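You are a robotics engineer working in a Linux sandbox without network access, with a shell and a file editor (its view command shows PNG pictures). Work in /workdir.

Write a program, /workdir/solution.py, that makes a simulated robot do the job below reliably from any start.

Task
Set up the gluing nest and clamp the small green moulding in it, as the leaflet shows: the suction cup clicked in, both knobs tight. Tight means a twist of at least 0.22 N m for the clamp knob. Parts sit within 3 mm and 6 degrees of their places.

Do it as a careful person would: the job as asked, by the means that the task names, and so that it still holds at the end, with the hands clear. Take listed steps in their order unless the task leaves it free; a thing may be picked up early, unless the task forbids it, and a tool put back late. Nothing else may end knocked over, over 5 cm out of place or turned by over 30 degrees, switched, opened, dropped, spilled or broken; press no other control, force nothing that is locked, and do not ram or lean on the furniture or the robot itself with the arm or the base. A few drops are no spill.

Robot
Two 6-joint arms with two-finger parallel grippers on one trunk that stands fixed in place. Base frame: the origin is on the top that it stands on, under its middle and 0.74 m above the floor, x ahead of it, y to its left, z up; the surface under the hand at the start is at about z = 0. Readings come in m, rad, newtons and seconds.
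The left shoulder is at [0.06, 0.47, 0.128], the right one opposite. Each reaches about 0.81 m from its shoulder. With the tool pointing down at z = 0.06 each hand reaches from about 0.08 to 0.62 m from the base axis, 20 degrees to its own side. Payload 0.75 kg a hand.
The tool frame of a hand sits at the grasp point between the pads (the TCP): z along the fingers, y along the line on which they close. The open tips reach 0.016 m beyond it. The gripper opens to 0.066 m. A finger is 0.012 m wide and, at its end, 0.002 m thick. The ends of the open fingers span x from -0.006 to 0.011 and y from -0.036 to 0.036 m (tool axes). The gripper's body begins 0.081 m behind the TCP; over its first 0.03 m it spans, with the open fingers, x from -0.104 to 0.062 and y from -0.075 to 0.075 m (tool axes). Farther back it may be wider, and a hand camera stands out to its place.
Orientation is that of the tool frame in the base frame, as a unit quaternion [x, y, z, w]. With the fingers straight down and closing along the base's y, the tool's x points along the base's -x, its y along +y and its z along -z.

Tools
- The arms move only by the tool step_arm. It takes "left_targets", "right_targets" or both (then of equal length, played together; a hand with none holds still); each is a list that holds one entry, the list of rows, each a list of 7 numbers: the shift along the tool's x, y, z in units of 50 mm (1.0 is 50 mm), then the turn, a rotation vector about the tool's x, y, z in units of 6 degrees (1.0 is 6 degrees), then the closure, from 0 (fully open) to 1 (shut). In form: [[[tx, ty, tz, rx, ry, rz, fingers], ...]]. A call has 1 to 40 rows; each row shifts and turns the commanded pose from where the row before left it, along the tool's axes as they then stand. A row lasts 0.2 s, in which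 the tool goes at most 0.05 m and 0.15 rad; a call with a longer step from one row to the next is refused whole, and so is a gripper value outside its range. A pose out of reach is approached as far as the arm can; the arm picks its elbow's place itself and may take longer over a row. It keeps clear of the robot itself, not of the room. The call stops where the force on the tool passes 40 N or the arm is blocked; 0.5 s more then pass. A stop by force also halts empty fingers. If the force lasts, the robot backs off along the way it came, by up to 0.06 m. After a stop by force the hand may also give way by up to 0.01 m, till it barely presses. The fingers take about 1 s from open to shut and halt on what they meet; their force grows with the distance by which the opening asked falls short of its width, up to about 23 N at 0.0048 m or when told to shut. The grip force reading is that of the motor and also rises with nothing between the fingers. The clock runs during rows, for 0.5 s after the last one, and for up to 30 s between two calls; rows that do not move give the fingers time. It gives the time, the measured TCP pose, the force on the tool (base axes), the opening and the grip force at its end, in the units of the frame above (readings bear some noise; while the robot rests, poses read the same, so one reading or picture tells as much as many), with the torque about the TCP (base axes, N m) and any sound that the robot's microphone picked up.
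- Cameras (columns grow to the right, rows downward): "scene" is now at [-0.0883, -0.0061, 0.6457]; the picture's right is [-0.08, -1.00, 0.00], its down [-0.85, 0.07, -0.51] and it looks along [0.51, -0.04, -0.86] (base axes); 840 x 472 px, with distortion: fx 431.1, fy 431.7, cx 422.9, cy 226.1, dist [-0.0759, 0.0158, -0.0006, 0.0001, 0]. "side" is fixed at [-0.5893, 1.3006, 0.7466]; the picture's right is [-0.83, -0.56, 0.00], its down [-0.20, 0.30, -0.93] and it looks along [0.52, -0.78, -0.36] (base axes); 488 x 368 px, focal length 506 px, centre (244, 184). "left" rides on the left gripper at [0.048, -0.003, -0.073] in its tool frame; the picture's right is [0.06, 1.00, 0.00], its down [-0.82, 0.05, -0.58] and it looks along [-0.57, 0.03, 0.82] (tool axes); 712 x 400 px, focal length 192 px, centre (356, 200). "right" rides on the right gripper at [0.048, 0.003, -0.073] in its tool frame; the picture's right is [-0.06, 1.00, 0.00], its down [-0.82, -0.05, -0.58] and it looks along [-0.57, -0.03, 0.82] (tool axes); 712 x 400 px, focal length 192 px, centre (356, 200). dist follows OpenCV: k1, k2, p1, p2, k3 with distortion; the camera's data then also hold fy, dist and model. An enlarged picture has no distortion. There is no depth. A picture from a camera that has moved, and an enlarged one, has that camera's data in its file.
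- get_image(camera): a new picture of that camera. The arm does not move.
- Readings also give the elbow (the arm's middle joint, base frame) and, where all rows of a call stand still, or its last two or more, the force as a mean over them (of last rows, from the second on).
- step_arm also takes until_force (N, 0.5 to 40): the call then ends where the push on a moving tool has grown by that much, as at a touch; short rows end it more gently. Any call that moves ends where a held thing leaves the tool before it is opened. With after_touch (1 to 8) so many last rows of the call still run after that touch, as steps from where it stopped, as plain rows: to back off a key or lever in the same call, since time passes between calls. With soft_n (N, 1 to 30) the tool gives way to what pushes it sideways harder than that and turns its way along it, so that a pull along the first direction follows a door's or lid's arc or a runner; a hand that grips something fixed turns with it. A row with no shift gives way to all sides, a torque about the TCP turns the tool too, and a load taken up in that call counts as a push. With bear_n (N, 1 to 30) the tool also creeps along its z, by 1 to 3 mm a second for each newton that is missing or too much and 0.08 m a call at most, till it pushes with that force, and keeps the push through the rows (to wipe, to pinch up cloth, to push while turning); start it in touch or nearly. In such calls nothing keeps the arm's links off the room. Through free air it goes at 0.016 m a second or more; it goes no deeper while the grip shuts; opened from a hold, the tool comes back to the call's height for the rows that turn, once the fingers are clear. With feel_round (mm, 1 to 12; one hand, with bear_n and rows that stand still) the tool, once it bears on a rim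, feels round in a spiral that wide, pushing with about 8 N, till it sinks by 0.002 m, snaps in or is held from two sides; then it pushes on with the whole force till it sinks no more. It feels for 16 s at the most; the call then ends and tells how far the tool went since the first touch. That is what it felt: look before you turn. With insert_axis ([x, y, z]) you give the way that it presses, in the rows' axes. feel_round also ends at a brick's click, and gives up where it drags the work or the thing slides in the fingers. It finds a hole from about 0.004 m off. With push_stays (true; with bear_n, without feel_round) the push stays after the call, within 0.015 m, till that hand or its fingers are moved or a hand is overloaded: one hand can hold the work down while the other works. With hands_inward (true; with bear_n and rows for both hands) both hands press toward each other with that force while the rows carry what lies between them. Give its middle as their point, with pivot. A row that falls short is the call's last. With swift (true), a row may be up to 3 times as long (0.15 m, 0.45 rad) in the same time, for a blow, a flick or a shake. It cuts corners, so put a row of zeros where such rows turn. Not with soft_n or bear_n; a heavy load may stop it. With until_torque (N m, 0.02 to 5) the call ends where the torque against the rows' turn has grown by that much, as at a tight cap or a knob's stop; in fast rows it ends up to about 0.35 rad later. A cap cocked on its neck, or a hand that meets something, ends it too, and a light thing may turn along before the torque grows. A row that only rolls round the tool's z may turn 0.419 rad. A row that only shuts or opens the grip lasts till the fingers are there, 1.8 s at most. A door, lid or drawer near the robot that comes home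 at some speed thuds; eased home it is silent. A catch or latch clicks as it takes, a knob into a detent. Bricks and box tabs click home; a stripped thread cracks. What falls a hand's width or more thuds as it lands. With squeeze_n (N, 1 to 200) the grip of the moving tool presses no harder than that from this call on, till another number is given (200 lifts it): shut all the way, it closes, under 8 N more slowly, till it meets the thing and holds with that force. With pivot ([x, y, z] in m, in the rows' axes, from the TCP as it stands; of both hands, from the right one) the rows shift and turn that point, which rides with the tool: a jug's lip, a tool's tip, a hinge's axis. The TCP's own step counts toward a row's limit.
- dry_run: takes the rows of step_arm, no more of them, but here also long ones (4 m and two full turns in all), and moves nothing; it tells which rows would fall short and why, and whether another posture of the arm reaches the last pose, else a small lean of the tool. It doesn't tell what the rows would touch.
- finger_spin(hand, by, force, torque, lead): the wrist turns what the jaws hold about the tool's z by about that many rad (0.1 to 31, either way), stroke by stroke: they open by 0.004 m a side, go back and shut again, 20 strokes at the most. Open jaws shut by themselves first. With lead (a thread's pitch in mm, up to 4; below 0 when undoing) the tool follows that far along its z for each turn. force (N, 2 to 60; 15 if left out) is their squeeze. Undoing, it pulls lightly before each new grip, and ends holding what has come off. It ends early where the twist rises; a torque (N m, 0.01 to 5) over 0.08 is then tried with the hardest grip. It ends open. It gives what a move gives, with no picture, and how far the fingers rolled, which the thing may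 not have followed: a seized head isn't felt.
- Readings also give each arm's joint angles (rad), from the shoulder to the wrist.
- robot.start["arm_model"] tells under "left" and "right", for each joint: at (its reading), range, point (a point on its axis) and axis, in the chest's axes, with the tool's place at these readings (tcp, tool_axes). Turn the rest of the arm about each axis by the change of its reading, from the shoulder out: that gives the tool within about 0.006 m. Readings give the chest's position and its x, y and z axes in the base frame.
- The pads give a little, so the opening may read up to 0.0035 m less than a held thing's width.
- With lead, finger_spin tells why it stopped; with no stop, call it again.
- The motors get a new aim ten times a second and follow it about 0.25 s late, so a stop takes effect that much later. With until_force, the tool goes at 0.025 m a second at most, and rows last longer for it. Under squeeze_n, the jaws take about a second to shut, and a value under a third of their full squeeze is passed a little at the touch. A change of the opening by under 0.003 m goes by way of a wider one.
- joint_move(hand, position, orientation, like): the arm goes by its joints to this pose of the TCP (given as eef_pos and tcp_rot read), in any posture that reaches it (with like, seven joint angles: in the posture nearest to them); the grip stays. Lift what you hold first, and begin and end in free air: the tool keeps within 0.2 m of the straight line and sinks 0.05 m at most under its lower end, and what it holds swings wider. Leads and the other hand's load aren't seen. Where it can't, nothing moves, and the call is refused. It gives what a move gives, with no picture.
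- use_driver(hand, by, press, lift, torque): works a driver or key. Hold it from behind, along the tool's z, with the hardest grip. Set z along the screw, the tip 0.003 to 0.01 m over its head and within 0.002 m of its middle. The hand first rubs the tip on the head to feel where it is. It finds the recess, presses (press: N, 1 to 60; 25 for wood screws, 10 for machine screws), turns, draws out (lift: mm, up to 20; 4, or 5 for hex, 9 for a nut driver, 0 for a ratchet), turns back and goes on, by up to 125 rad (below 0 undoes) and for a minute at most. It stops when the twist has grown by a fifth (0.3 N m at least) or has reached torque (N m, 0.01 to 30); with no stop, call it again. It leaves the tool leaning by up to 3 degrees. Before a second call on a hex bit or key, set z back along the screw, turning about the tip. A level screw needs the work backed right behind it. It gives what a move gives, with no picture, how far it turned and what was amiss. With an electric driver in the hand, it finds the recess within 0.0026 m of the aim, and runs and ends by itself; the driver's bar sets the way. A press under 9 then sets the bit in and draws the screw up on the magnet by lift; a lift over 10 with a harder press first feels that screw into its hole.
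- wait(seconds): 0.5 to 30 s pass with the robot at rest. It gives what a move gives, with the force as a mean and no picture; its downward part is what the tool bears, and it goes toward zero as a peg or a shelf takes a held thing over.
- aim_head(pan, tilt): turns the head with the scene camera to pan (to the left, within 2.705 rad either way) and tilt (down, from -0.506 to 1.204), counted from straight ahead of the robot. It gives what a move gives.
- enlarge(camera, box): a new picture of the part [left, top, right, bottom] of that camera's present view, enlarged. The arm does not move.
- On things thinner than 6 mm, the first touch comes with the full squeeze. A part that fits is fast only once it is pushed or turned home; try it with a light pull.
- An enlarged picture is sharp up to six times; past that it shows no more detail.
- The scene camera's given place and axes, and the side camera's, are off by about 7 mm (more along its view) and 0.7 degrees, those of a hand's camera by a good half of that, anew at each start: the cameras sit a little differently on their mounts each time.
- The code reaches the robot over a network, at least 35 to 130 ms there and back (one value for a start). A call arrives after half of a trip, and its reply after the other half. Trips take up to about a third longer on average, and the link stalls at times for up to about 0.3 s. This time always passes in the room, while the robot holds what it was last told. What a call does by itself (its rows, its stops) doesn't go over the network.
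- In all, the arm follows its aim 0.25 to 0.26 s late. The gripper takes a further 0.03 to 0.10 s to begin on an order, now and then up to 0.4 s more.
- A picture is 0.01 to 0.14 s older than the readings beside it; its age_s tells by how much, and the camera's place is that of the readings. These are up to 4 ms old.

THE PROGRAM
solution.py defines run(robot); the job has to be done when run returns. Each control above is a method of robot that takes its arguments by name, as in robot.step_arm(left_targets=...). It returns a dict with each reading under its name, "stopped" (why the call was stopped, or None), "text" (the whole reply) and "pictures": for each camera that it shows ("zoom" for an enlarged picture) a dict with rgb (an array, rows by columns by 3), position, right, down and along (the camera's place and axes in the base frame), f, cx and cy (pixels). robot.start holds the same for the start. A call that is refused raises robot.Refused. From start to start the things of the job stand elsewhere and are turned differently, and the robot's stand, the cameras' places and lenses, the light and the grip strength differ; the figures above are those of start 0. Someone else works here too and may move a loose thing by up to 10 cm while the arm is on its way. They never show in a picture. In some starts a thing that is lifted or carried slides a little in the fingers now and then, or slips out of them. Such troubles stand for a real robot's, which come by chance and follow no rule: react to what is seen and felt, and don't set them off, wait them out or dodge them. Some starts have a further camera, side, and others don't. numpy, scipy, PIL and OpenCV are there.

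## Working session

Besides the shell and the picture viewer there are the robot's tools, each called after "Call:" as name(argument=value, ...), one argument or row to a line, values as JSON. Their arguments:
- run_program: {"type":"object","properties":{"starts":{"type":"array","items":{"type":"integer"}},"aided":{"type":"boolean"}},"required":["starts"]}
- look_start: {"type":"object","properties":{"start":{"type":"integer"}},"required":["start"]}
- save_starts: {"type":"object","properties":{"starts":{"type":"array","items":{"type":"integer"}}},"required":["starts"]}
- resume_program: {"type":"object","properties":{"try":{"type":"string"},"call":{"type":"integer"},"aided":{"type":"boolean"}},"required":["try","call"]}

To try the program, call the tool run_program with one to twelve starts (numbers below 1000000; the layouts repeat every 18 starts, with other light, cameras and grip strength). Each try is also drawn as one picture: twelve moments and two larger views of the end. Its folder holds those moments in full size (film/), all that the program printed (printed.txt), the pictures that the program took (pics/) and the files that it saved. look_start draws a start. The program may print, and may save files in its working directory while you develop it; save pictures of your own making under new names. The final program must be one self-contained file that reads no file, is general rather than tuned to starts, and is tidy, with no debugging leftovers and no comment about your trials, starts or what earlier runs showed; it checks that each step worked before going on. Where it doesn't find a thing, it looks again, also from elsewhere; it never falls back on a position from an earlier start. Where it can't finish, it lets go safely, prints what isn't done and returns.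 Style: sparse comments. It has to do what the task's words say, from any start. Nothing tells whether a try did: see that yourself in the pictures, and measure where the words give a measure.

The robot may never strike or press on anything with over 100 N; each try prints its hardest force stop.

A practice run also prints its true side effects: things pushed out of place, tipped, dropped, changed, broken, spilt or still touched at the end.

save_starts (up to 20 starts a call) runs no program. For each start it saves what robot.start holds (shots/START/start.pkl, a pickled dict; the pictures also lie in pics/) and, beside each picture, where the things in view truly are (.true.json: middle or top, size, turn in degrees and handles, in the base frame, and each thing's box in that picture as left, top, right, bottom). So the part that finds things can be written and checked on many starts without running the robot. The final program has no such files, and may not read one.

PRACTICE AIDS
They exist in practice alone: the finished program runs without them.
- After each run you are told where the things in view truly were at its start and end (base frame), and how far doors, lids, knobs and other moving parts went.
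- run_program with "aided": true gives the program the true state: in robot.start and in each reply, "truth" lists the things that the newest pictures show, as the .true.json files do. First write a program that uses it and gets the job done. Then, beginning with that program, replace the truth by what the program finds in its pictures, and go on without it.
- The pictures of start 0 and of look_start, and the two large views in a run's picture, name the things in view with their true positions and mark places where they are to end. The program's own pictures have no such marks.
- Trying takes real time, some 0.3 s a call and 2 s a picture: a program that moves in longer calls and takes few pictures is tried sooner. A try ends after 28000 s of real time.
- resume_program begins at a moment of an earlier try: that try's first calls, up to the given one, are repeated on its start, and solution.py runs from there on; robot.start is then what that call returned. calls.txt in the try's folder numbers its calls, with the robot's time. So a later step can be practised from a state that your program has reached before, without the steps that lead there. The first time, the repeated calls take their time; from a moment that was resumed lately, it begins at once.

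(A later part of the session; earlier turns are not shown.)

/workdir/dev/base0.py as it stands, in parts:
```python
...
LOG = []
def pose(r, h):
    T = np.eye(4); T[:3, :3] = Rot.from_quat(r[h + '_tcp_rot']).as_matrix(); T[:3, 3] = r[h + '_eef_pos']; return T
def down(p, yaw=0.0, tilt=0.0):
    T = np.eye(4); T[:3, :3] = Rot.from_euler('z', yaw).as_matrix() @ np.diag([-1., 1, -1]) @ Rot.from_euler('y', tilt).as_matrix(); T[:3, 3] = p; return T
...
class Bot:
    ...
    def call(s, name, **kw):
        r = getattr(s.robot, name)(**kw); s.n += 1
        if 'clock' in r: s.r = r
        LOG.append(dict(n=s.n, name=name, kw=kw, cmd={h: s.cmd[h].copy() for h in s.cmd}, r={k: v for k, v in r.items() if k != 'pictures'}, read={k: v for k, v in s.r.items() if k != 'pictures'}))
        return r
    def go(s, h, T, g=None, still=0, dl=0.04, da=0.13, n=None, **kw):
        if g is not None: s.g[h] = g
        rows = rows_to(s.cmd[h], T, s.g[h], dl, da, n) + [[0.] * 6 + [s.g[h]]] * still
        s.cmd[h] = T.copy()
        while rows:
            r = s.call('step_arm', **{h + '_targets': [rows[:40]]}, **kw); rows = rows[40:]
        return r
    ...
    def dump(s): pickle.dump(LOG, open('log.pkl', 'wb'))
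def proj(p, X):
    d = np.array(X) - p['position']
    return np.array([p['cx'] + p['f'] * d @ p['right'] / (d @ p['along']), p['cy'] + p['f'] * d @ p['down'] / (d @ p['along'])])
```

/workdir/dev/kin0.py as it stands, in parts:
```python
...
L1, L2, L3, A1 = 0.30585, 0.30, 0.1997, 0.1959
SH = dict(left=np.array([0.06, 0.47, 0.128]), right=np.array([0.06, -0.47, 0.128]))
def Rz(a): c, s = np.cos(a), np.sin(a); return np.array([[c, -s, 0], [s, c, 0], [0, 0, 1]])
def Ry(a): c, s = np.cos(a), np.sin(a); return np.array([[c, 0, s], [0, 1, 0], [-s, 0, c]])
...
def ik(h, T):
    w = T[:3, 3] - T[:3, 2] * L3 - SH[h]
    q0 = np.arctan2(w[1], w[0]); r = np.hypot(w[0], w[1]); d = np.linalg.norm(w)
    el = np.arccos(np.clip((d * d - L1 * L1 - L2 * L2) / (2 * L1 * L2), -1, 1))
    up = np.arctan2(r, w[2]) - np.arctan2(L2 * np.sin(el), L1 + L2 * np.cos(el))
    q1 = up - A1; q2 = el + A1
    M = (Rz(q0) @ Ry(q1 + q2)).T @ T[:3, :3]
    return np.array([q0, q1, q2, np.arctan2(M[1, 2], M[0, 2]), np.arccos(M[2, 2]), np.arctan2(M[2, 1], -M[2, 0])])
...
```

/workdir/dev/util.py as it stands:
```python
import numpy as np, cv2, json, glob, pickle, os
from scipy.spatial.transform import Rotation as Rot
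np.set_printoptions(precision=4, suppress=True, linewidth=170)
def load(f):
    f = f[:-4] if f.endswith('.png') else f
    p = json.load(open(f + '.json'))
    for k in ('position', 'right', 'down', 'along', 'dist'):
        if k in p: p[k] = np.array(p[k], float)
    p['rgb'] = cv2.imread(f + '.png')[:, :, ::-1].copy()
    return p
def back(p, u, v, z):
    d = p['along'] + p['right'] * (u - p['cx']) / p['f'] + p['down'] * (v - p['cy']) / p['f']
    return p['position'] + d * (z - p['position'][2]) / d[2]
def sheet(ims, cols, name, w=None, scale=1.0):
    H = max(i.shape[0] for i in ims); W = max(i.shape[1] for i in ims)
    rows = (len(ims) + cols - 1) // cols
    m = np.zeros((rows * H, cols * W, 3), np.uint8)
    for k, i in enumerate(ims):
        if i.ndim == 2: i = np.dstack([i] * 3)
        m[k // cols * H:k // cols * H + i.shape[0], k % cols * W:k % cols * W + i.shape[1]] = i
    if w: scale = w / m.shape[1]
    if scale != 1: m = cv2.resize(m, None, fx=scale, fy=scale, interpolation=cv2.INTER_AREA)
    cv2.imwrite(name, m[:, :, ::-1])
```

```bash
cd /workdir/dev; cat >> kin0.py <<'E'
def jac(h, q):
    B = Rz(q[0]); e = SH[h] + B @ Ry(q[1] + A1)[:, 2] * L1; F = B @ Ry(q[1] + q[2]); w = e + F[:, 2] * L2
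    G = F @ Rz(q[3]); z = (G @ Ry(q[4]))[:, 2]; p = w + z * L3
    ax = np.array([[0, 0, 1], B[:, 1], B[:, 1], F[:, 2], G[:, 1], z]); pt = np.array([SH[h], SH[h], e, w, w, w])
    return np.vstack([np.cross(ax, p - pt).T, ax.T])
E
cat > a3.py <<'E'
from util import *; from kin0 import *; from base0 import pose
for run in ('004_start0', '004_start3'):
  L = pickle.load(open(f'../runs/{run}/log.pkl', 'rb'))
  for h in ('left', 'right'):
    E, Tq = [], []
    for e in L:
        if e['name'] != 'step_arm' or h + '_targets' not in e['kw']: continue
        if abs(e['cmd'][h][2, 3] - 0.11) > 0.02: continue
        P = pose(e['r'], h); qi = ik(h, P); qc = ik(h, e['cmd'][h])
        E.append(qc - qi); Tq.append(-jac(h, qi).T @ np.r_[e['r'][h + '_contact_force'], e['r'][h + '_ft_torque']])
    E = np.array(E); Tq = np.array(Tq)
    print(run, h, len(E))
    for j in range(6):
        k, c = np.polyfit(E[:, j], Tq[:, j], 1)
        print('  j', j, 'K %.1f' % k, 'e0 %.1f' % (-c / k * 1000), 'res %.3f' % np.std(Tq[:, j] - k * E[:, j] - c), 'tau range', Tq[:, j].min().round(2), Tq[:, j].max().round(2), 'e range', (E[:, j].min() * 1000).round(1), (E[:, j].max() * 1000).round(1))
E
python3 a3.py
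```

```text
004_start0 left 62
  j 0 K 30.1 e0 2.4 res 0.223 tau range -0.42 0.55 e range -2.0 5.4
  j 1 K -17.5 e0 -21.1 res 0.436 tau range -0.95 0.7 e range -34.2 5.1
  j 2 K 140.5 e0 0.6 res 0.575 tau range -2.07 2.04 e range -8.7 18.4
  j 3 K 22.5 e0 -7.8 res 0.097 tau range -0.17 0.28 e range -9.1 -4.7
  j 4 K -101.0 e0 2.6 res 0.485 tau range -1.42 1.19 e range -7.9 7.4
  j 5 K 1.4 e0 -2.5 res 0.018 tau range -0.04 0.05 e range -3.1 4.9
004_start0 right 62
  j 0 K 5.0 e0 2.1 res 0.234 tau range -0.55 0.46 e range -7.3 1.6
  j 1 K -8.2 e0 -49.8 res 0.485 tau range -1.19 0.65 e range -31.1 8.0
  j 2 K 116.5 e0 -3.6 res 0.511 tau range -1.97 1.95 e range -14.4 8.5
  j 3 K 0.8 e0 35.7 res 0.099 tau range -0.3 0.16 e range 6.2 12.1
  j 4 K -78.3 e0 4.4 res 0.384 tau range -1.36 1.33 e range -6.9 8.7
  j 5 K 1.8 e0 -2.9 res 0.021 tau range -0.05 0.05 e range -7.8 2.5
004_start3 left 62
  j 0 K 30.9 e0 4.3 res 0.231 tau range -0.52 0.61 e range 1.3 8.5
  j 1 K -10.9 e0 -35.7 res 0.498 tau range -1.39 1.02 e range -46.3 -3.1
  j 2 K 131.7 e0 -3.4 res 0.527 tau range -2.16 1.94 e range -17.1 8.9
  j 3 K -6.9 e0 -16.0 res 0.093 tau range -0.27 0.27 e range -20.5 -17.1
  j 4 K -115.9 e0 0.3 res 0.450 tau range -1.63 1.38 e range -9.5 7.5
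  j 5 K 2.0 e0 8.6 res 0.019 tau range -0.05 0.05 e range 1.1 13.3
004_start3 right 62
  j 0 K 5.6 e0 6.4 res 0.235 tau range -0.59 0.48 e range -6.0 1.5
  j 1 K -11.8 e0 -38.1 res 0.427 tau range -1.09 0.72 e range -36.5 1.4
  j 2 K 129.3 e0 -1.7 res 0.321 tau range -1.63 1.73 e range -15.0 10.9
  j 3 K -16.2 e0 9.8 res 0.112 tau range -0.29 0.22 e range 9.9 13.9
  j 4 K -116.8 e0 1.0 res 0.250 tau range -0.72 0.92 e range -6.7 5.1
  j 5 K 0.5 e0 -1.7 res 0.023 tau range -0.07 0.04 e range -9.6 1.0
```

```bash
cd /workdir/dev
cat > v0.py <<'E'
import numpy as np, cv2
from scipy.spatial.transform import Rotation as Rot
MM = 1e-3
def rotv(v):
    a = float(np.linalg.norm(v))
    if a < 1e-12: return np.eye(3)
    x, y, z = np.asarray(v) / a
    K = np.array([[0, -z, y], [z, 0, -x], [-y, x, 0]])
    return np.eye(3) + np.sin(a) * K + (1 - np.cos(a)) * K @ K
def frame(R=None, p=None):
    T = np.eye(4)
    if R is not None: T[:3, :3] = R
    if p is not None: T[:3, 3] = p
    return T
def inv(T): return frame(T[:3, :3].T, -T[:3, :3].T @ T[:3, 3])
def apply(T, P): return np.asarray(P) @ T[:3, :3].T + T[:3, 3]
def twist(x): return frame(rotv(x[3:]), x[:3])
def untwist(T): return np.r_[T[:3, 3], Rot.from_matrix(T[:3, :3]).as_rotvec()]
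class View:
    def __init__(s, pic):
        s.rgb = np.asarray(pic['rgb']); s.f, s.c = pic['f'], np.array([pic['cx'], pic['cy']]) - 0.5
        s.T = frame(Rot.from_matrix(np.array([pic['right'], pic['down'], pic['along']], float).T).as_matrix(), pic['position'])
        s.h, s.w = s.rgb.shape[:2]
        s.img = cv2.GaussianBlur(np.sqrt(s.rgb.astype(np.float32) / 255), (0, 0), 0.7)
    def px(s, P): return s.f * P[..., :2] / np.maximum(P[..., 2:], 1e-3) + s.c
    def within(s, uv, m=3): return (uv[..., 0] > m) & (uv[..., 0] < s.w - 1 - m) & (uv[..., 1] > m) & (uv[..., 1] < s.h - 1 - m)
    def edges(s, uv, n, reach, along=1.5):
        k = int(np.ceil(2 * np.max(reach))) + 3
        d = np.arange(-k, k + 1) * 0.5
        t = n[:, ::-1] * [1, -1]
        acc = 0
        for o in (-along, 0, along):
            q = (uv[:, None] + o * t[:, None] + d[None, :, None] * n[:, None]).astype(np.float32)
            acc = acc + cv2.remap(s.img, q[..., 0], q[..., 1], cv2.INTER_LINEAR, borderMode=cv2.BORDER_REPLICATE)
        g = np.linalg.norm(acc[:, 2:] - acc[:, :-2], axis=2) / 3
        d = d[2:-2]; a, b, c = g[:, :-2], g[:, 1:-1], g[:, 2:]
        r = np.reshape(reach, (-1, 1))
        val = np.where((b >= a) & (b > c) & (np.abs(d) <= r) & (b > 0.012), np.sqrt(b) * np.exp(-(d / r) ** 2), 0)
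        j = val.argmax(1); i = np.arange(len(uv))
        a, b, c = a[i, j], b[i, j], c[i, j]
        off = d[j] + 0.25 * (a - c) / np.minimum(a - 2 * b + c, -1e-9)
        ok = val[i, j] > 0
        return np.where(ok, off, 0), np.where(ok, b, 0)
E
cat > g1.py <<'E'
# plate geometry by bundle adjustment on circles
from util import *; from v0 import *
from scipy.optimize import least_squares
C = {}
for sx in (1, -1):
    for sy in (1, -1):
        C[f'bush{sx}{sy}'] = [42 * sx, 45 * sy, 0, 9.3]; C[f'screw{sx}{sy}'] = [72 * sx, 122 * sy, 0, 6.3]
C['centre'] = [0, 0, 0, 8.5]
def blobs(v):
    g = cv2.cvtColor(v.rgb, cv2.COLOR_RGB2GRAY)
    e = cv2.Canny(cv2.GaussianBlur(g, (0, 0), 0.8), 20, 50)
    bg = cv2.medianBlur(g, 61)
    m = (g.astype(float) > bg * 1.25 + 4).astype(np.uint8)
    cs, hi = cv2.findContours(m, cv2.RETR_CCOMP, cv2.CHAIN_APPROX_NONE)
    out = []
    for c, h in zip(cs, hi[0]):
        if h[3] < 0 and h[2] >= 0 and len(c) > 20:
            el = cv2.fitEllipse(c)
            if abs(cv2.contourArea(c) / (np.pi / 4 * el[1][0] * el[1][1]) - 1) < 0.06: out.append([*el[0], np.sqrt(el[1][0] * el[1][1]) / 2])
    return np.array(out)
import itertools
res = {}
for run, org in (('004_start0', [0.298, 0.0, 0.016]), ('004_start3', [0.248, -0.05, 0.016])):
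    for f in sorted(glob.glob(f'../runs/{run}/pics/*.png')):
        n = os.path.basename(f)
        if n.startswith('000') or 'scene' in n or n[:3] in ('009', '010'): continue
        v = View(load(f)); B = blobs(v)
        P = np.array([c[:3] for c in C.values()]) * MM
        T0 = inv(v.T) @ frame(p=org); uv = v.px(apply(T0, P))
        best = (0, None)
        if len(B) < 4: print(n, 'few'); continue
        for i, j in itertools.product(range(len(P)), range(len(B))):
            if np.linalg.norm(B[j, :2] - uv[i]) > 0.2 * v.f: continue
            d = np.linalg.norm((uv + B[j, :2] - uv[i])[:, None] - B[None, :, :2], axis=2)
            sc = np.exp(-(d.min(1) / (2.0 * B[j, 2])) ** 2).sum()
            if sc > best[0]: best = (sc, [(a, d[a].argmin()) for a in range(len(P)) if d[a].min() < 3 * B[j, 2]])
        m = np.array(best[1])
        if len(m) < 4: print(n, 'few'); continue
        r = least_squares(lambda x: np.r_[(v.px(apply(T0 @ twist(x), P[m[:, 0]])) - B[m[:, 1], :2]).ravel(), x * 5], np.zeros(6), loss='soft_l1')
        T = T0 @ twist(r.x); e = np.abs(r.fun[:-6]).max()
        print(run, n, len(m), 'max %.2f' % e, (r.x[:3] * 1000).round(1), np.degrees(r.x[3:]).round(2))
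        if e < 3: res[f] = T
pickle.dump(res, open('plate_init.pkl', 'wb'))
E
python3 g1.py
```

```text
004_start0 006_zoom.png 9 max 0.72 [-2.1  6.5  3.8] [ 0.76 -0.75 -0.48]
004_start0 007_zoom.png 5 max 0.71 [-1.7  6.6  2.8] [ 0.95 -0.54 -0.49]
004_start0 008_zoom.png 4 max 0.49 [-1.9  6.6  2.9] [ 0.35 -0.53 -0.48]
004_start0 012_left.png 8 max 0.27 [-5.4  9.1  5.1] [ 1.83 -1.37 -1.03]
004_start0 013_zoom.png 8 max 0.46 [-5.4  9.1  4.9] [ 1.7  -1.25 -1.05]
004_start0 015_left.png 6 max 0.14 [-5.4  7.1  6.3] [ 2.07 -0.91 -1.12]
004_start0 016_zoom.png 5 max 0.24 [-5.4  7.2  6.2] [ 1.94 -0.62 -1.14]
004_start0 019_left.png 5 max 0.18 [-5.3  6.6  6.9] [ 1.69 -0.84 -1.2 ]
004_start0 020_zoom.png 4 max 0.15 [-5.4  6.8  7.1] [ 2.05 -0.04 -1.26]
004_start0 022_left.png 6 max 0.20 [-5.8  7.3  6.4] [ 2.2  -1.01 -0.97]
004_start0 023_zoom.png 5 max 0.35 [-5.8  7.4  6.5] [ 2.   -0.54 -0.92]
004_start0 026_left.png 5 max 0.11 [-5.4  6.5  6.3] [ 1.53 -0.53 -1.06]
004_start0 027_zoom.png 4 max 0.21 [-5.4  6.5  6.3] [ 1.63 -0.86 -1.  ]
004_start0 029_left.png 6 max 0.83 [-5.5  6.4  7.8] [ 1.36 -0.45 -1.35]
004_start0 030_zoom.png 5 max 0.13 [-5.6  6.4  7.8] [ 1.75 -1.01 -1.  ]
004_start0 033_left.png 5 max 0.23 [-5.6  4.7  8. ] [ 1.77 -0.67 -1.29]
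034_zoom.png few
004_start0 111_right.png 9 max 0.39 [-18.4  -2.9  -0.2] [0.18 1.78 2.4 ]
004_start0 112_zoom.png 8 max 0.46 [-18.4  -2.8  -0.6] [0.02 1.49 2.43]
004_start0 114_right.png 7 max 0.30 [-14.1  -3.6  -0.2] [-0.04  1.76  2.31]
004_start0 115_zoom.png 6 max 0.31 [-14.1  -3.5  -0.9] [-0.31  1.94  2.36]
004_start0 118_right.png 5 max 0.15 [-13.6  -2.9  -1.1] [-0.6   1.19  2.28]
004_start0 119_zoom.png 4 max 0.18 [-13.8  -3.2  -0.4] [-0.84  2.59  2.51]
004_start0 121_right.png 6 max 0.16 [-14.8  -3.3  -1. ] [-0.43  1.74  2.33]
004_start0 122_zoom.png 5 max 0.31 [-14.8  -3.2  -0.9] [-0.24  2.04  2.36]
004_start0 125_right.png 5 max 0.09 [-13.7  -2.4  -0.8] [-0.4   1.38  2.26]
004_start0 126_zoom.png 4 max 0.16 [-13.7  -2.3  -1. ] [-0.54  1.34  2.25]
004_start0 128_right.png 5 max 0.15 [-10.5  -4.9  -0.2] [-0.02  1.75  2.44]
004_start0 129_zoom.png 5 max 0.22 [-10.5  -4.9  -0.1] [-0.04  1.77  2.43]
004_start0 131_right.png 6 max 0.27 [-11.5  -2.6  -2.2] [-0.22  2.42  2.17]
004_start0 132_zoom.png 4 max 0.45 [-11.5  -2.6  -2.3] [-0.54  2.13  2.21]
004_start3 005_zoom.png 9 max 0.68 [-14.6  10.2  13.1] [-0.07  0.22  0.48]
004_start3 006_zoom.png 5 max 0.46 [-13.4  10.   10.6] [-0.3  -0.02  0.36]
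004_start3 007_zoom.png 4 max 0.48 [-14.6  10.2  12.5] [-0.44  0.45  0.51]
008_zoom.png few
004_start3 011_left.png 8 max 0.25 [-10.4   3.3  13.3] [-0.06 -0.35  2.6 ]
004_start3 012_zoom.png 8 max 0.81 [-10.3   3.2  13.4] [ 0.03 -0.13  2.63]
004_start3 014_left.png 6 max 0.28 [-12.2   3.2  13.1] [ 0.37 -0.02  2.61]
004_start3 015_zoom.png 5 max 0.26 [-12.1   3.2  12.8] [0.18 0.49 2.58]
004_start3 018_left.png 5 max 0.20 [-7.9  3.1 12.8] [ 0.22 -0.62  2.63]
004_start3 019_zoom.png 4 max 0.21 [-8.   3.4 13.5] [0.39 0.99 2.37]
004_start3 022_left.png 6 max 0.27 [-14.8  -0.3  12.8] [0.5  0.22 2.62]
004_start3 023_zoom.png 5 max 0.31 [-14.8  -0.2  12.9] [0.1  0.67 2.59]
004_start3 026_left.png 5 max 0.12 [-5.6 -0.5 13.1] [-0.    0.21  2.68]
004_start3 027_zoom.png 4 max 0.22 [-5.6 -0.5 13.1] [ 0.11 -0.05  2.68]
004_start3 029_left.png 5 max 32.86 [-12.3   6.7  32.1] [-33.23   8.73   1.86]
004_start3 030_zoom.png 5 max 52.09 [-11.    3.8  59.5] [-51.1   16.15  -1.5 ]
004_start3 033_left.png 4 max 0.26 [-12.8   4.9  12.7] [-0.01  0.73  2.53]
034_zoom.png few
004_start3 111_right.png 7 max 0.34 [ 2.  -4.7  6.1] [-1.61 -4.27  0.44]
004_start3 112_zoom.png 6 max 0.22 [ 2.  -4.6  5.6] [-2.37 -3.76  0.4 ]
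004_start3 114_right.png 7 max 0.50 [-1.7 -1.4  7.8] [-1.75 -3.69  0.77]
004_start3 115_zoom.png 5 max 0.18 [-1.7 -1.3  7.2] [-2.06 -3.49  0.77]
004_start3 118_right.png 6 max 0.27 [-0.8 -4.9  7.4] [-2.1  -3.98  0.69]
004_start3 119_zoom.png 4 max 0.23 [-1.1 -5.1  7.8] [-2.46 -2.74  0.93]
004_start3 121_right.png 5 max 0.16 [0.6 1.5 7.9] [-2.05 -4.01  0.71]
004_start3 122_zoom.png 4 max 0.10 [0.7 1.5 7.5] [-1.68 -3.74  0.76]
004_start3 125_right.png 5 max 0.16 [ 2.9 -5.7  7.4] [-2.14 -3.48  0.72]
004_start3 126_zoom.png 4 max 0.18 [ 2.9 -5.7  7.4] [-2.21 -3.72  0.67]
004_start3 128_right.png 6 max 0.73 [-4.5 -0.2  6.8] [-1.65 -3.21  1.03]
004_start3 129_zoom.png 4 max 0.19 [-4.6 -0.2  6.8] [-1.91 -3.73  0.77]
004_start3 132_right.png 5 max 0.37 [-4.7  2.8 10.7] [-1.25 -3.15  1.21]
133_zoom.png few
```

```bash
cd /workdir/dev; cat >> v0.py <<'E'
class Shape:
    """Edges and solids of a thing, given in mm, with z as its main axis."""
    def __init__(s): s.fixed = []; s.cones = []; s.revs = []; s.prisms = []; s.bores = []
    def circle(s, x, y, z, r, n=None):
        a = np.linspace(0, 2 * np.pi, n or int(np.clip(r * 5, 12, 60)), endpoint=False) + 0.1 * r
        c, sn, o = np.cos(a), np.sin(a), np.zeros(len(a))
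        s.fixed.append((np.c_[x + r * c, y + r * sn, o + z] * MM, np.c_[-sn, c, o])); return s
    def line(s, a, b, n=None, gap=2.5):
        a, b = np.array(a, float), np.array(b, float); L = np.linalg.norm(b - a); n = n or max(2, int(round(L / gap)))
        s.fixed.append(((a + (np.arange(n)[:, None] + 0.5) / n * (b - a)) * MM, np.tile((b - a) / L, (n, 1)))); return s
    def cone(s, x, y, r0, z0, r1, z1, n=None):
        n = n or max(2, int(abs(z1 - z0) / 1.5)); u = (np.arange(n) + 0.5) / n
        s.cones.append(np.c_[np.tile([x, y], (n, 1)) * MM, (r0 + u * (r1 - r0)) * MM, (z0 + u * (z1 - z0)) * MM, np.full(n, (r1 - r0) / (z1 - z0))]); return s
    def rev(s, x, y, prof): s.revs.append((x * MM, y * MM, np.array(prof, float) * MM)); return s
    def prism(s, poly, z0, z1):
        p = np.array(poly, float) * MM; e = np.roll(p, -1, 0) - p; n = e[:, ::-1] * [1, -1] / np.linalg.norm(e, axis=1)[:, None]
        n *= np.sign(((p - p.mean(0)) * n).sum(1))[:, None]
        s.prisms.append((n, (n * p).sum(1), z0 * MM, z1 * MM)); return s
    def bore(s, x, y, prof): s.bores.append((x * MM, y * MM, np.array(prof, float) * MM)); return s
    def inside(s, P, grow=-0.00015):
        x, y, z = P[..., 0], P[..., 1], P[..., 2]; m = np.zeros(z.shape, bool)
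        for a, b, p in s.revs:
            m |= (z > p[0, 1] - grow) & (z < p[-1, 1] + grow) & (np.hypot(x - a, y - b) < np.interp(z, p[:, 1], p[:, 0]) + grow)
        for n, d, z0, z1 in s.prisms:
            m |= (z > z0 - grow) & (z < z1 + grow) & (P[..., :2] @ n.T < d + grow).all(-1)
        for a, b, p in s.bores:
            m &= ~((z > p[0, 1] + grow) & (z < p[-1, 1] - grow) & (np.hypot(x - a, y - b) < np.interp(z, p[:, 1], p[:, 0]) - grow))
        return m
    def samples(s, eye):
        P, T = [np.vstack(a) for a in zip(*s.fixed)]; ok = np.ones(len(P), bool)
        if s.cones:
            x, y, r, z, k = np.vstack(s.cones).T
            rho = np.hypot(eye[0] - x, eye[1] - y); phi = np.arctan2(eye[1] - y, eye[0] - x)
            c = (r - k * (z - eye[2])) / np.maximum(rho, 1e-6)
            for sg in (1, -1):
                a = phi + sg * np.arccos(np.clip(c, -1, 1))
                P = np.vstack([P, np.c_[x + r * np.cos(a), y + r * np.sin(a), z]])
                T = np.vstack([T, np.c_[k * np.cos(a), k * np.sin(a), np.ones(len(a))]]); ok = np.r_[ok, np.abs(c) < 0.97]
        return P, T, ok
    def hides(s, P, eye, far=0.06):
        d = eye - P; d /= np.linalg.norm(d, axis=1)[:, None]
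        t = np.r_[np.arange(0.0005, 0.006, 0.0006), np.arange(0.006, far, 0.0015)]
        return s.inside(P[:, None] + t[None, :, None] * d[:, None]).any(1)
def draw(v, T, shape, name=None, scale=1, col=(255, 0, 255), im=None):
    eye = inv(T)[:3, 3]; P, Tn, ok = shape.samples(eye); ok &= ~shape.hides(P, eye)
    if im is None: im = cv2.resize(v.rgb, None, fx=scale, fy=scale, interpolation=cv2.INTER_CUBIC)
    for u in (v.px(apply(T, P[ok])) + 0.5) * scale - 0.5:
        if abs(u).max() < 5000: cv2.circle(im, (int(u[0] * 16), int(u[1] * 16)), 14, col, -1, cv2.LINE_AA, 4)
    return im
def measure(v, T, shape, reach, mask=None):
    eye = inv(T)[:3, 3]; P, Tn, ok = shape.samples(eye); ok &= ~shape.hides(P, eye)
    Q = apply(T, P); uv = v.px(Q); t = v.px(apply(T, P + 1e-4 * Tn)) - uv
    t /= np.linalg.norm(t, axis=1)[:, None] + 1e-12; n = t[:, ::-1] * [1, -1]
    ok &= v.within(uv) & (Q[:, 2] > 0.02)
    if mask is not None:
        i = np.clip(uv.round().astype(int), 0, [v.w - 1, v.h - 1]); ok &= ~mask[i[:, 1], i[:, 0]]
    idx = np.flatnonzero(ok)
    off, g = v.edges(uv[idx], n[idx], np.maximum(reach * v.f / Q[idx, 2], 1.5))
    k = g > 0; idx = idx[k]
    return idx, n[idx], uv[idx] + off[k, None] * n[idx], np.minimum(g[k] / 0.06, 1)
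def bundle(build, par, free, items, reaches=(1.2, 0.8, 0.6, 0.5, 0.5), hold=None, show=True):
    """items: [view, T, mask]; fits the poses and the free sizes."""
    par = dict(par); K = len(free)
    for reach in reaches:
        sh = build(par); shs = [build({**par, k: par[k] + 0.01}) for k in free]
        H = np.eye(K + 6 * len(items)) * 1e-3; H[:K, :K] = np.eye(K) * 2; g = np.zeros(len(H)); rs = []
        for i, (v, T, mask) in enumerate(items):
            idx, n, tg, w = measure(v, T, sh, reach * MM, mask); eye = inv(T)[:3, 3]
            f = lambda S, TT: ((v.px(apply(TT, S.samples(eye)[0][idx])) - tg) * n).sum(1)
            r = f(sh, T)
            J = np.c_[np.array([(f(S, T) - r) / 0.01 for S in shs]).reshape(K, len(r)).T, np.array([(f(sh, T @ twist(np.eye(6)[j] * 1e-5)) - r) / 1e-5 for j in range(6)]).T]
            sc = max(0.5, 0.4 * reach * MM * v.f / np.linalg.norm(T[:3, 3]))
            w = w / (1 + (r / sc) ** 2); ii = np.r_[:K, K + 6 * i:K + 6 * i + 6]
            H[np.ix_(ii, ii)] += J.T @ (J * w[:, None]); g[ii] += J.T @ (w * r); rs.append(np.median(np.abs(r)))
            if hold is not None: H[ii[K:], ii[K:]] += hold
        dx = -np.linalg.solve(H, g)
        for j, k in enumerate(free): par[k] += dx[j]
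        for i, it in enumerate(items): it[1] = it[1] @ twist(dx[K + 6 * i:K + 6 * i + 6])
    sd = np.sqrt(np.diag(np.linalg.inv(H)))
    if show: print('  '.join(f'{k}={par[k]:.2f}({sd[j] * 0.5:.2f})' for j, k in enumerate(free)), '| med px', np.round(np.median(rs), 2))
    return par
E
cat > g2.py <<'E'
from util import *; from v0 import *
res = pickle.load(open('plate_init.pkl', 'rb'))
f = '../runs/004_start0/pics/007_zoom.png'; v = View(load(f)); T = res[f]
for n, xy, uv in [('stud', (0, 90), (315, 61)), ('guide', (0, 115), (228, 94)), ('dowel', (11, 48), (486, 136)), ('thread', (-4, 90), (327, 133)), ('bottom', (-85, 135), (155, 473))]:
    zs = np.arange(-30, 100, 0.1); P = np.c_[np.tile(xy, (len(zs), 1)), zs] * MM
    d = np.linalg.norm(v.px(apply(T, P)) + 0.5 - uv, axis=1); print(n, zs[d.argmin()].round(1), d.min().round(1))
def build(p):
    s = Shape()
    for sx in (1, -1):
        for sy in (1, -1):
            x, y = p['bx'] * sx, p['by'] * sy
            s.circle(x, y, p['bz'], p['br'], 40).circle(x, y, p['bz'], p['bc'], 30).circle(x, y, p['bcz'], p['bb'], 30)
            s.bore(x, y, [(p['bb'], -20), (p['bb'], p['bcz']), (p['bc'], 0), (p['bc'], 1)])
            s.circle(p['sx'] * sx, p['sy'] * sy, p['sz'], p['sr'], 30)
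            x, y = p['dx'] * sx, p['dy'] * sy
            s.circle(x, y, p['dh'], p['dt'], 16).cone(x, y, p['dr'], 2, p['dr'], 8, 5).rev(x, y, [(p['dr'], 0), (p['dr'], p['dh'] - 1.2), (p['dt'], p['dh'])])
        y = p['ty'] * sx
        s.circle(0, y, p['th'], p['tt'], 20).cone(0, y, p['tr'], 5, p['tr'], 35, 15).cone(0, y, p['tr2'], 45, p['tr2'], 68, 15).rev(0, y, [(p['tr'], 0), (p['tr'], p['th'] - 1.2), (p['tt'], p['th'])])
        y = p['gy'] * sx
        s.circle(0, y, p['gh'], p['gt'], 16).cone(0, y, p['gr'], 5, p['gr'], 45, 20).rev(0, y, [(p['gr'], 0), (p['gr'], p['gh'] - 1.2), (p['gt'], p['gh'])])
        s.line((p['X'] * sx, -130, 0), (p['X'] * sx, 130, 0), 50).line((-80, p['Y'] * sx, 0), (80, p['Y'] * sx, 0), 30)
        s.line((p['t0'], p['tw'] * sx, p['tz']), (p['t1'], 0, p['tz']), 8)
    s.line((p['t0'], p['tw'], p['tz']), (p['t0'], -p['tw'], p['tz']), 10)
    s.line((-p['X'], -130, -p['H']), (-p['X'], -70, -p['H']), 12).line((-p['X'], 130, -p['H']), (-p['X'], 70, -p['H']), 12)
    s.circle(0, 0, p['bz'], p['cr'], 40).circle(0, 0, p['bz'], p['cc'], 30).circle(0, 0, p['bcz'], p['cb'], 30).bore(0, 0, [(p['cb'], -20), (p['cb'], p['bcz']), (p['cc'], 0), (p['cc'], 1)])
    s.prism([(-p['X'], -p['Y']), (p['X'], -p['Y']), (p['X'], p['Y']), (-p['X'], p['Y'])], -p['H'], -0.1)
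    return s
par = dict(bx=42, by=45, bz=0, br=9.3, bc=7.5, bcz=-1.2, bb=6.3, sx=72, sy=122, sz=0, sr=6.3, dx=11, dy=48, dh=12, dt=1.8, dr=3, ty=90, th=72, tt=2.8, tr=3.3, tr2=4, gy=115, gh=53, gt=1.8, gr=2.8, X=85, Y=135, t0=-66, tw=12, t1=-80, tz=0, H=15, cr=8.5, cc=6.6, cb=5.3)
if __name__ == '__main__':
    import sys
    par.update(eval(sys.argv[1]))
    items = []
    for f, T in res.items():
        v = View(load(f)); g = cv2.cvtColor(v.rgb, cv2.COLOR_RGB2GRAY)
        mask = None
        if v.w == 712: mask = cv2.dilate(cv2.morphologyEx((g < 48).astype(np.uint8), cv2.MORPH_OPEN, np.ones((15, 15))), np.ones((15, 15))) > 0
        items.append([v, T, mask])
    free = [k for k in par if k not in ('by',)]
    par = bundle(build, par, free, items, (2.0, 1.5, 1.2, 0.8, 0.8, 0.6, 0.5, 0.5))
    pickle.dump((par, {f: it[1] for f, it in zip(res, items)}), open('plate_fit.pkl', 'wb'))
    sheet([draw(items[i][0], items[i][1], build(par)) for i in (1, 2, 14, 20)], 2, '../pics/a.png')
E
python3 -c "import g2"
```

```text
stud 65.2 0.2
guide 48.7 0.1
dowel 12.4 0.3
thread 36.1 2.0
bottom -10.0 0.8
```

```bash
cd /workdir/dev; sed -i 's/p\[.tr2.\], 45, p\[.tr2.\], 68, 15/p["tr2"], 40, p["tr2"], 62, 15/; s/p\[.gr.\], 45, 20/p["gr"], 44, 20/; s/p\[.tr.\], 35, 15/p["tr"], 33, 15/' g2.py; time python3 g2.py "dict(th=65.2,gh=48.7,dh=12.4,H=11)"
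```

```text
stud 65.2 0.2
guide 48.7 0.1
dowel 12.4 0.3
thread 36.1 2.0
bottom -10.0 0.8
bx=42.01(0.01)  bz=0.04(0.02)  br=9.48(0.00)  bc=7.25(0.01)  bcz=-1.54(0.02)  bb=6.24(0.01)  sx=72.03(0.01)  sy=122.01(0.01)  sz=0.96(0.02)  sr=6.54(0.01)  dx=11.00(0.01)  dy=48.00(0.01)  dh=12.03(0.02)  dt=1.79(0.01)  dr=2.87(0.01)  ty=89.99(0.01)  th=65.70(0.03)  tt=2.98(0.01)  tr=3.87(0.01)  tr2=3.84(0.01)  gy=114.95(0.01)  gh=49.43(0.03)  gt=1.80(0.01)  gr=3.04(0.01)  X=85.09(0.01)  Y=135.06(0.02)  t0=-65.94(0.01)  tw=12.22(0.03)  t1=-80.19(0.03)  tz=0.21(0.03)  H=6.32(0.31)  cr=8.48(0.01)  cc=6.18(0.01)  cb=5.21(0.01) | med px 0.18
real	0m10.491s
user	0m19.447s
sys	0m0.308s
```

View /workdir/pics/a.png

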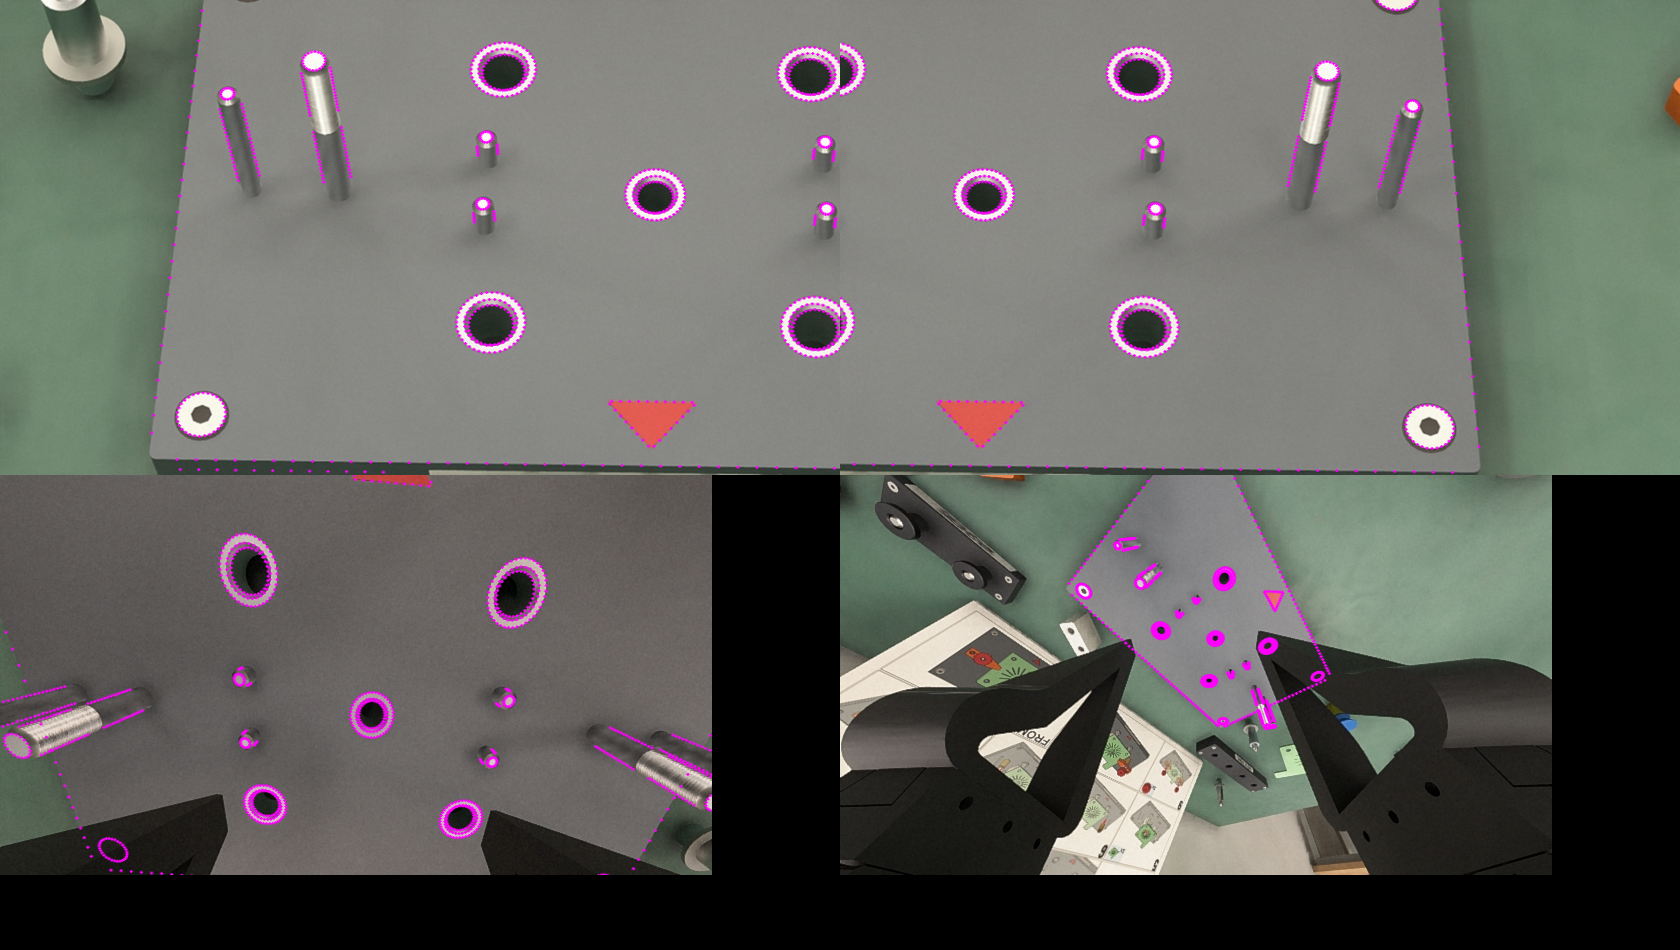

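```bash
cd /workdir
cat > dev/e2.py <<'E'
def run(robot):
    b = Bot(robot)
    tr = robot.start['truth']
    b.go('left', down([0.3, 0.45, 0.25])); b.go('right', down([0.3, -0.45, 0.25]))
    b.call('aim_head', pan=0.0, tilt=1.05)
    p = b.call('get_image', camera='scene')['pictures']['scene']
    w = [t['centre'] for t in tr if 'washer' in t['name']]
    c = np.mean(w, 0) + [-0.13, 0.22, 0]; c[2] = 0.012
    def zoom(X, hw):
        q = proj(p, X); hh = hw * 472 / 840
        return b.call('enlarge', camera='scene', box=[int(q[0] - hw), int(q[1] - hh), int(q[0] + hw), int(q[1] + hh)])
    zoom(c, 110)
    for t in tr:
        if t['name'] != 'leaflet' and abs(t['centre'][1]) < 0.36 and t['centre'][0] < 0.47: zoom(t['centre'], 70); LOG[-1]['what'] = t
    done = set()
    for t in sorted(tr, key=lambda t: abs(t['centre'][0] - 0.28)):
        key = (t['name'], t['tilt'] > 30)
        if t['name'] == 'leaflet' or key in done or t['centre'][0] > 0.45: continue
        done.add(key)
        h = 'left' if t['centre'][1] > 0 else 'right'; sg = 1 if h == 'left' else -1
        X = np.array(t['centre']); X[2] = 0.11
        b.go(h, down(X + [0, 0, 0.08]))
        for yaw, off in ((0, 0.0), (-sg * 1.2, 0.035), (-sg * 2.4, -0.02)):
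            T = down(X, yaw); T[:3, 3] -= T[:3, 0] * off
            b.go(h, T, still=1)
            q = b.call('get_image', camera=h)['pictures'][h]; LOG[-1]['what'] = t
            u = proj(q, t['centre']); hw = 178 if 'mould' in t['name'] else 100; hh = hw * 400 / 712
            u = np.clip(u, [hw, hh], [712 - hw, 400 - hh])
            b.call('enlarge', camera=h, box=[int(u[0] - hw), int(u[1] - hh), int(u[0] + hw), int(u[1] + hh)]); LOG[-1]['what'] = t
        b.go(h, down(X + [0, 0, 0.1]))
    b.go('right', down([0.3, -0.45, 0.25]))
    # fingers
    h = 'left'
    X = np.array([0.2, 0.1, 0.16])
    view = X - p['position']; view /= np.linalg.norm(view)
    for g, roll in ((0, 0), (0, -np.pi / 2), (0.7, -np.pi / 2), (1, -np.pi / 2), (0.7, 0)):
        z = np.array([0, -1., 0]); z -= view * (z @ view); z /= np.linalg.norm(z)
        T = np.eye(4); T[:3, :3] = np.c_[np.cross(view, z), view, z] @ Rot.from_euler('z', roll).as_matrix(); T[:3, 3] = X
        b.go(h, T, g=g, still=6)
        zoom(X + [0, 0.07, 0], 150); LOG[-1]['what'] = 'finger'
        zoom(X + [0, 0.02, 0], 70); LOG[-1]['what'] = 'finger'
    b.go(h, down([0.15, 0.15, 0.1], -1.0), g=0, still=5)
    for g in (0, 0.5, 0.75, 1):
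        b.go(h, b.cmd[h], g=g, still=6); b.call('get_image', camera=h); LOG[-1]['what'] = 'tips'
        b.call('enlarge', camera=h, box=[256, 120, 456, 232]); LOG[-1]['what'] = 'tips'
    b.dump()
E
cat dev/base0.py dev/e2.py > solution.py
```

```text
(no output)
```

Call:
run_program(
  starts=[0,3],
  aided=true,
)

```text
start 0: the program ran to its end; ended at 143 s after 132 calls; force stops 0; side effects: none; picture: runs/005_start0/film.png
truly, at the start (base frame, m): nest pin middle [0.626, 0.258, 0.028], turned 131.0 degrees; nest pin middle [0.497, 0.311, 0.028], turned -48.0 degrees; nest pin middle [0.337, 0.169, 0.028], turned 140.0 degrees; small green moulding middle [0.302, 0.339, 0.011], turned -105.0 degrees; rest block middle [0.406, -0.097, 0.016], turned -31.0 degrees; brass spacer middle [0.096, -0.073, 0.018], turned 148.0 degrees; clamp strap middle [0.624, -0.392, 0.006], turned -112.0 degrees; clamp washer middle [0.428, -0.195, 0.027], turned -90.0 degrees; rest block middle [0.442, -0.444, 0.016], turned 127.0 degrees; brass spacer middle [0.195, -0.338, 0.018], turned 94.0 degrees; clamp strap middle [0.351, -0.239, 0.006], turned -57.0 degrees; clamp washer middle [0.428, -0.245, 0.027], turned -90.0 degrees; suction cup middle [0.217, 0.211, 0.022], turned -57.0 degrees; clamp knob middle [0.462, -0.312, 0.012], turned -94.0 degrees; clamp knob middle [0.294, -0.546, 0.012], turned -99.0 degrees; leaflet middle [0.573, 0.013, 0.133], turned -90.0 degrees
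truly, at the end (base frame, m): nest pin middle [0.626, 0.258, 0.028], turned 131.0 degrees; nest pin middle [0.497, 0.311, 0.028], turned -48.0 degrees; nest pin middle [0.337, 0.169, 0.028], turned 140.0 degrees; small green moulding middle [0.302, 0.339, 0.011], turned -105.0 degrees; rest block middle [0.406, -0.097, 0.016], turned -31.0 degrees; brass spacer middle [0.096, -0.073, 0.018], turned 148.0 degrees; clamp strap middle [0.624, -0.392, 0.006], turned -112.0 degrees; clamp washer middle [0.428, -0.195, 0.027], turned -90.0 degrees; rest block middle [0.442, -0.444, 0.016], turned 127.0 degrees; brass spacer middle [0.195, -0.338, 0.018], turned 94.0 degrees; clamp strap middle [0.351, -0.239, 0.006], turned -57.0 degrees; clamp washer middle [0.428, -0.245, 0.027], turned -90.0 degrees; suction cup middle [0.217, 0.211, 0.022], turned -57.0 degrees; clamp knob middle [0.462, -0.312, 0.012], turned -94.0 degrees; clamp knob middle [0.294, -0.546, 0.012], turned -99.0 degrees; leaflet middle [0.573, 0.013, 0.133], turned -90.0 degrees

start 3: the program ran to its end; ended at 155 s after 145 calls; force stops 0; side effects: none; picture: runs/005_start3/film.png
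truly, at the start (base frame, m): nest pin middle [0.366, -0.105, 0.028], turned -39.0 degrees; nest pin middle [0.374, 0.012, 0.028], turned -136.0 degrees; nest pin middle [0.282, 0.131, 0.01], turned -96.0 degrees; small green moulding middle [0.137, 0.227, 0.011], turned 158.0 degrees; rest block middle [0.112, -0.323, 0.016], turned -144.0 degrees; brass spacer middle [0.562, -0.308, 0.018], turned 53.0 degrees; clamp strap middle [0.256, -0.488, 0.006], turned -124.0 degrees; clamp washer middle [0.378, -0.245, 0.027], turned -90.0 degrees; rest block middle [0.223, -0.267, 0.016], turned -144.0 degrees; brass spacer middle [0.061, -0.312, 0.018], turned 88.0 degrees; clamp strap middle [0.439, -0.406, 0.006], turned 166.0 degrees; clamp washer middle [0.378, -0.295, 0.027], turned -90.0 degrees; suction cup middle [0.219, 0.102, 0.01], turned -12.0 degrees; clamp knob middle [0.202, -0.344, 0.012], turned -98.0 degrees; clamp knob middle [0.373, -0.18, 0.012], turned -179.0 degrees; leaflet middle [0.525, -0.05, 0.133], turned -88.0 degrees
truly, at the end (base frame, m): nest pin middle [0.366, -0.105, 0.028], turned -39.0 degrees; nest pin middle [0.374, 0.012, 0.028], turned -136.0 degrees; nest pin middle [0.282, 0.131, 0.01], turned -96.0 degrees; small green moulding middle [0.137, 0.227, 0.011], turned 158.0 degrees; rest block middle [0.112, -0.323, 0.016], turned -144.0 degrees; brass spacer middle [0.562, -0.308, 0.018], turned 53.0 degrees; clamp strap middle [0.256, -0.488, 0.006], turned -124.0 degrees; clamp washer middle [0.378, -0.245, 0.027], turned -90.0 degrees; rest block middle [0.223, -0.267, 0.016], turned -144.0 degrees; brass spacer middle [0.061, -0.312, 0.018], turned 88.0 degrees; clamp strap middle [0.439, -0.406, 0.006], turned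 166.0 degrees; clamp washer middle [0.378, -0.295, 0.027], turned -90.0 degrees; suction cup middle [0.219, 0.102, 0.01], turned -12.0 degrees; clamp knob middle [0.202, -0.344, 0.012], turned -98.0 degrees; clamp knob middle [0.373, -0.18, 0.012], turned -179.0 degrees; leaflet middle [0.525, -0.05, 0.133], turned -88.0 degrees
```

```bash
cd /workdir/dev; cat > a4.py <<'E'
from util import *
run = '../runs/005_start0'
L = pickle.load(open(run + '/log.pkl', 'rb'))
ims = []
for e in L:
    if e.get('what') == 'finger': ims.append(load(f"{run}/pics/{e['n']:03d}_zoom")['rgb']); print(e['n'], e['read']['left_width'], e['read']['left_eef_pos'], e['read']['left_tcp_rot'])
sheet([ims[i] for i in (0, 1, 2, 3, 6, 7)], 2, '../pics/a.png')
ims = []
for e in L:
    if e.get('what') == 'tips': ims.append(load(glob.glob(f"{run}/pics/{e['n']:03d}_*.png")[0])['rgb']); print(e['n'], e['read']['left_width'], e['read']['left_gripper_force'])
sheet([ims[i] for i in (0, 1, 4, 5, 6, 7)], 2, '../pics/b.png')
E
python3 a4.py
```

```text
Traceback (most recent call last):
  File "/workdir/dev/a4.py", line 6, in <module>
    if e.get('what') == 'finger': ims.append(load(f"{run}/pics/{e['n']:03d}_zoom")['rgb']); print(e['n'], e['read']['left_width'], e['read']['left_eef_pos'], e['read']['left_tcp_rot'])
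                                             ~~~~^^^^^^^^^^^^^^^^^^^^^^^^^^^^^^^^^
  File "/workdir/dev/util.py", line 6, in load
    p = json.load(open(f + '.json'))
                  ~~~~^^^^^^^^^^^^^
FileNotFoundError: [Errno 2] No such file or directory: '../runs/005_start0/pics/106_zoom.json'
```

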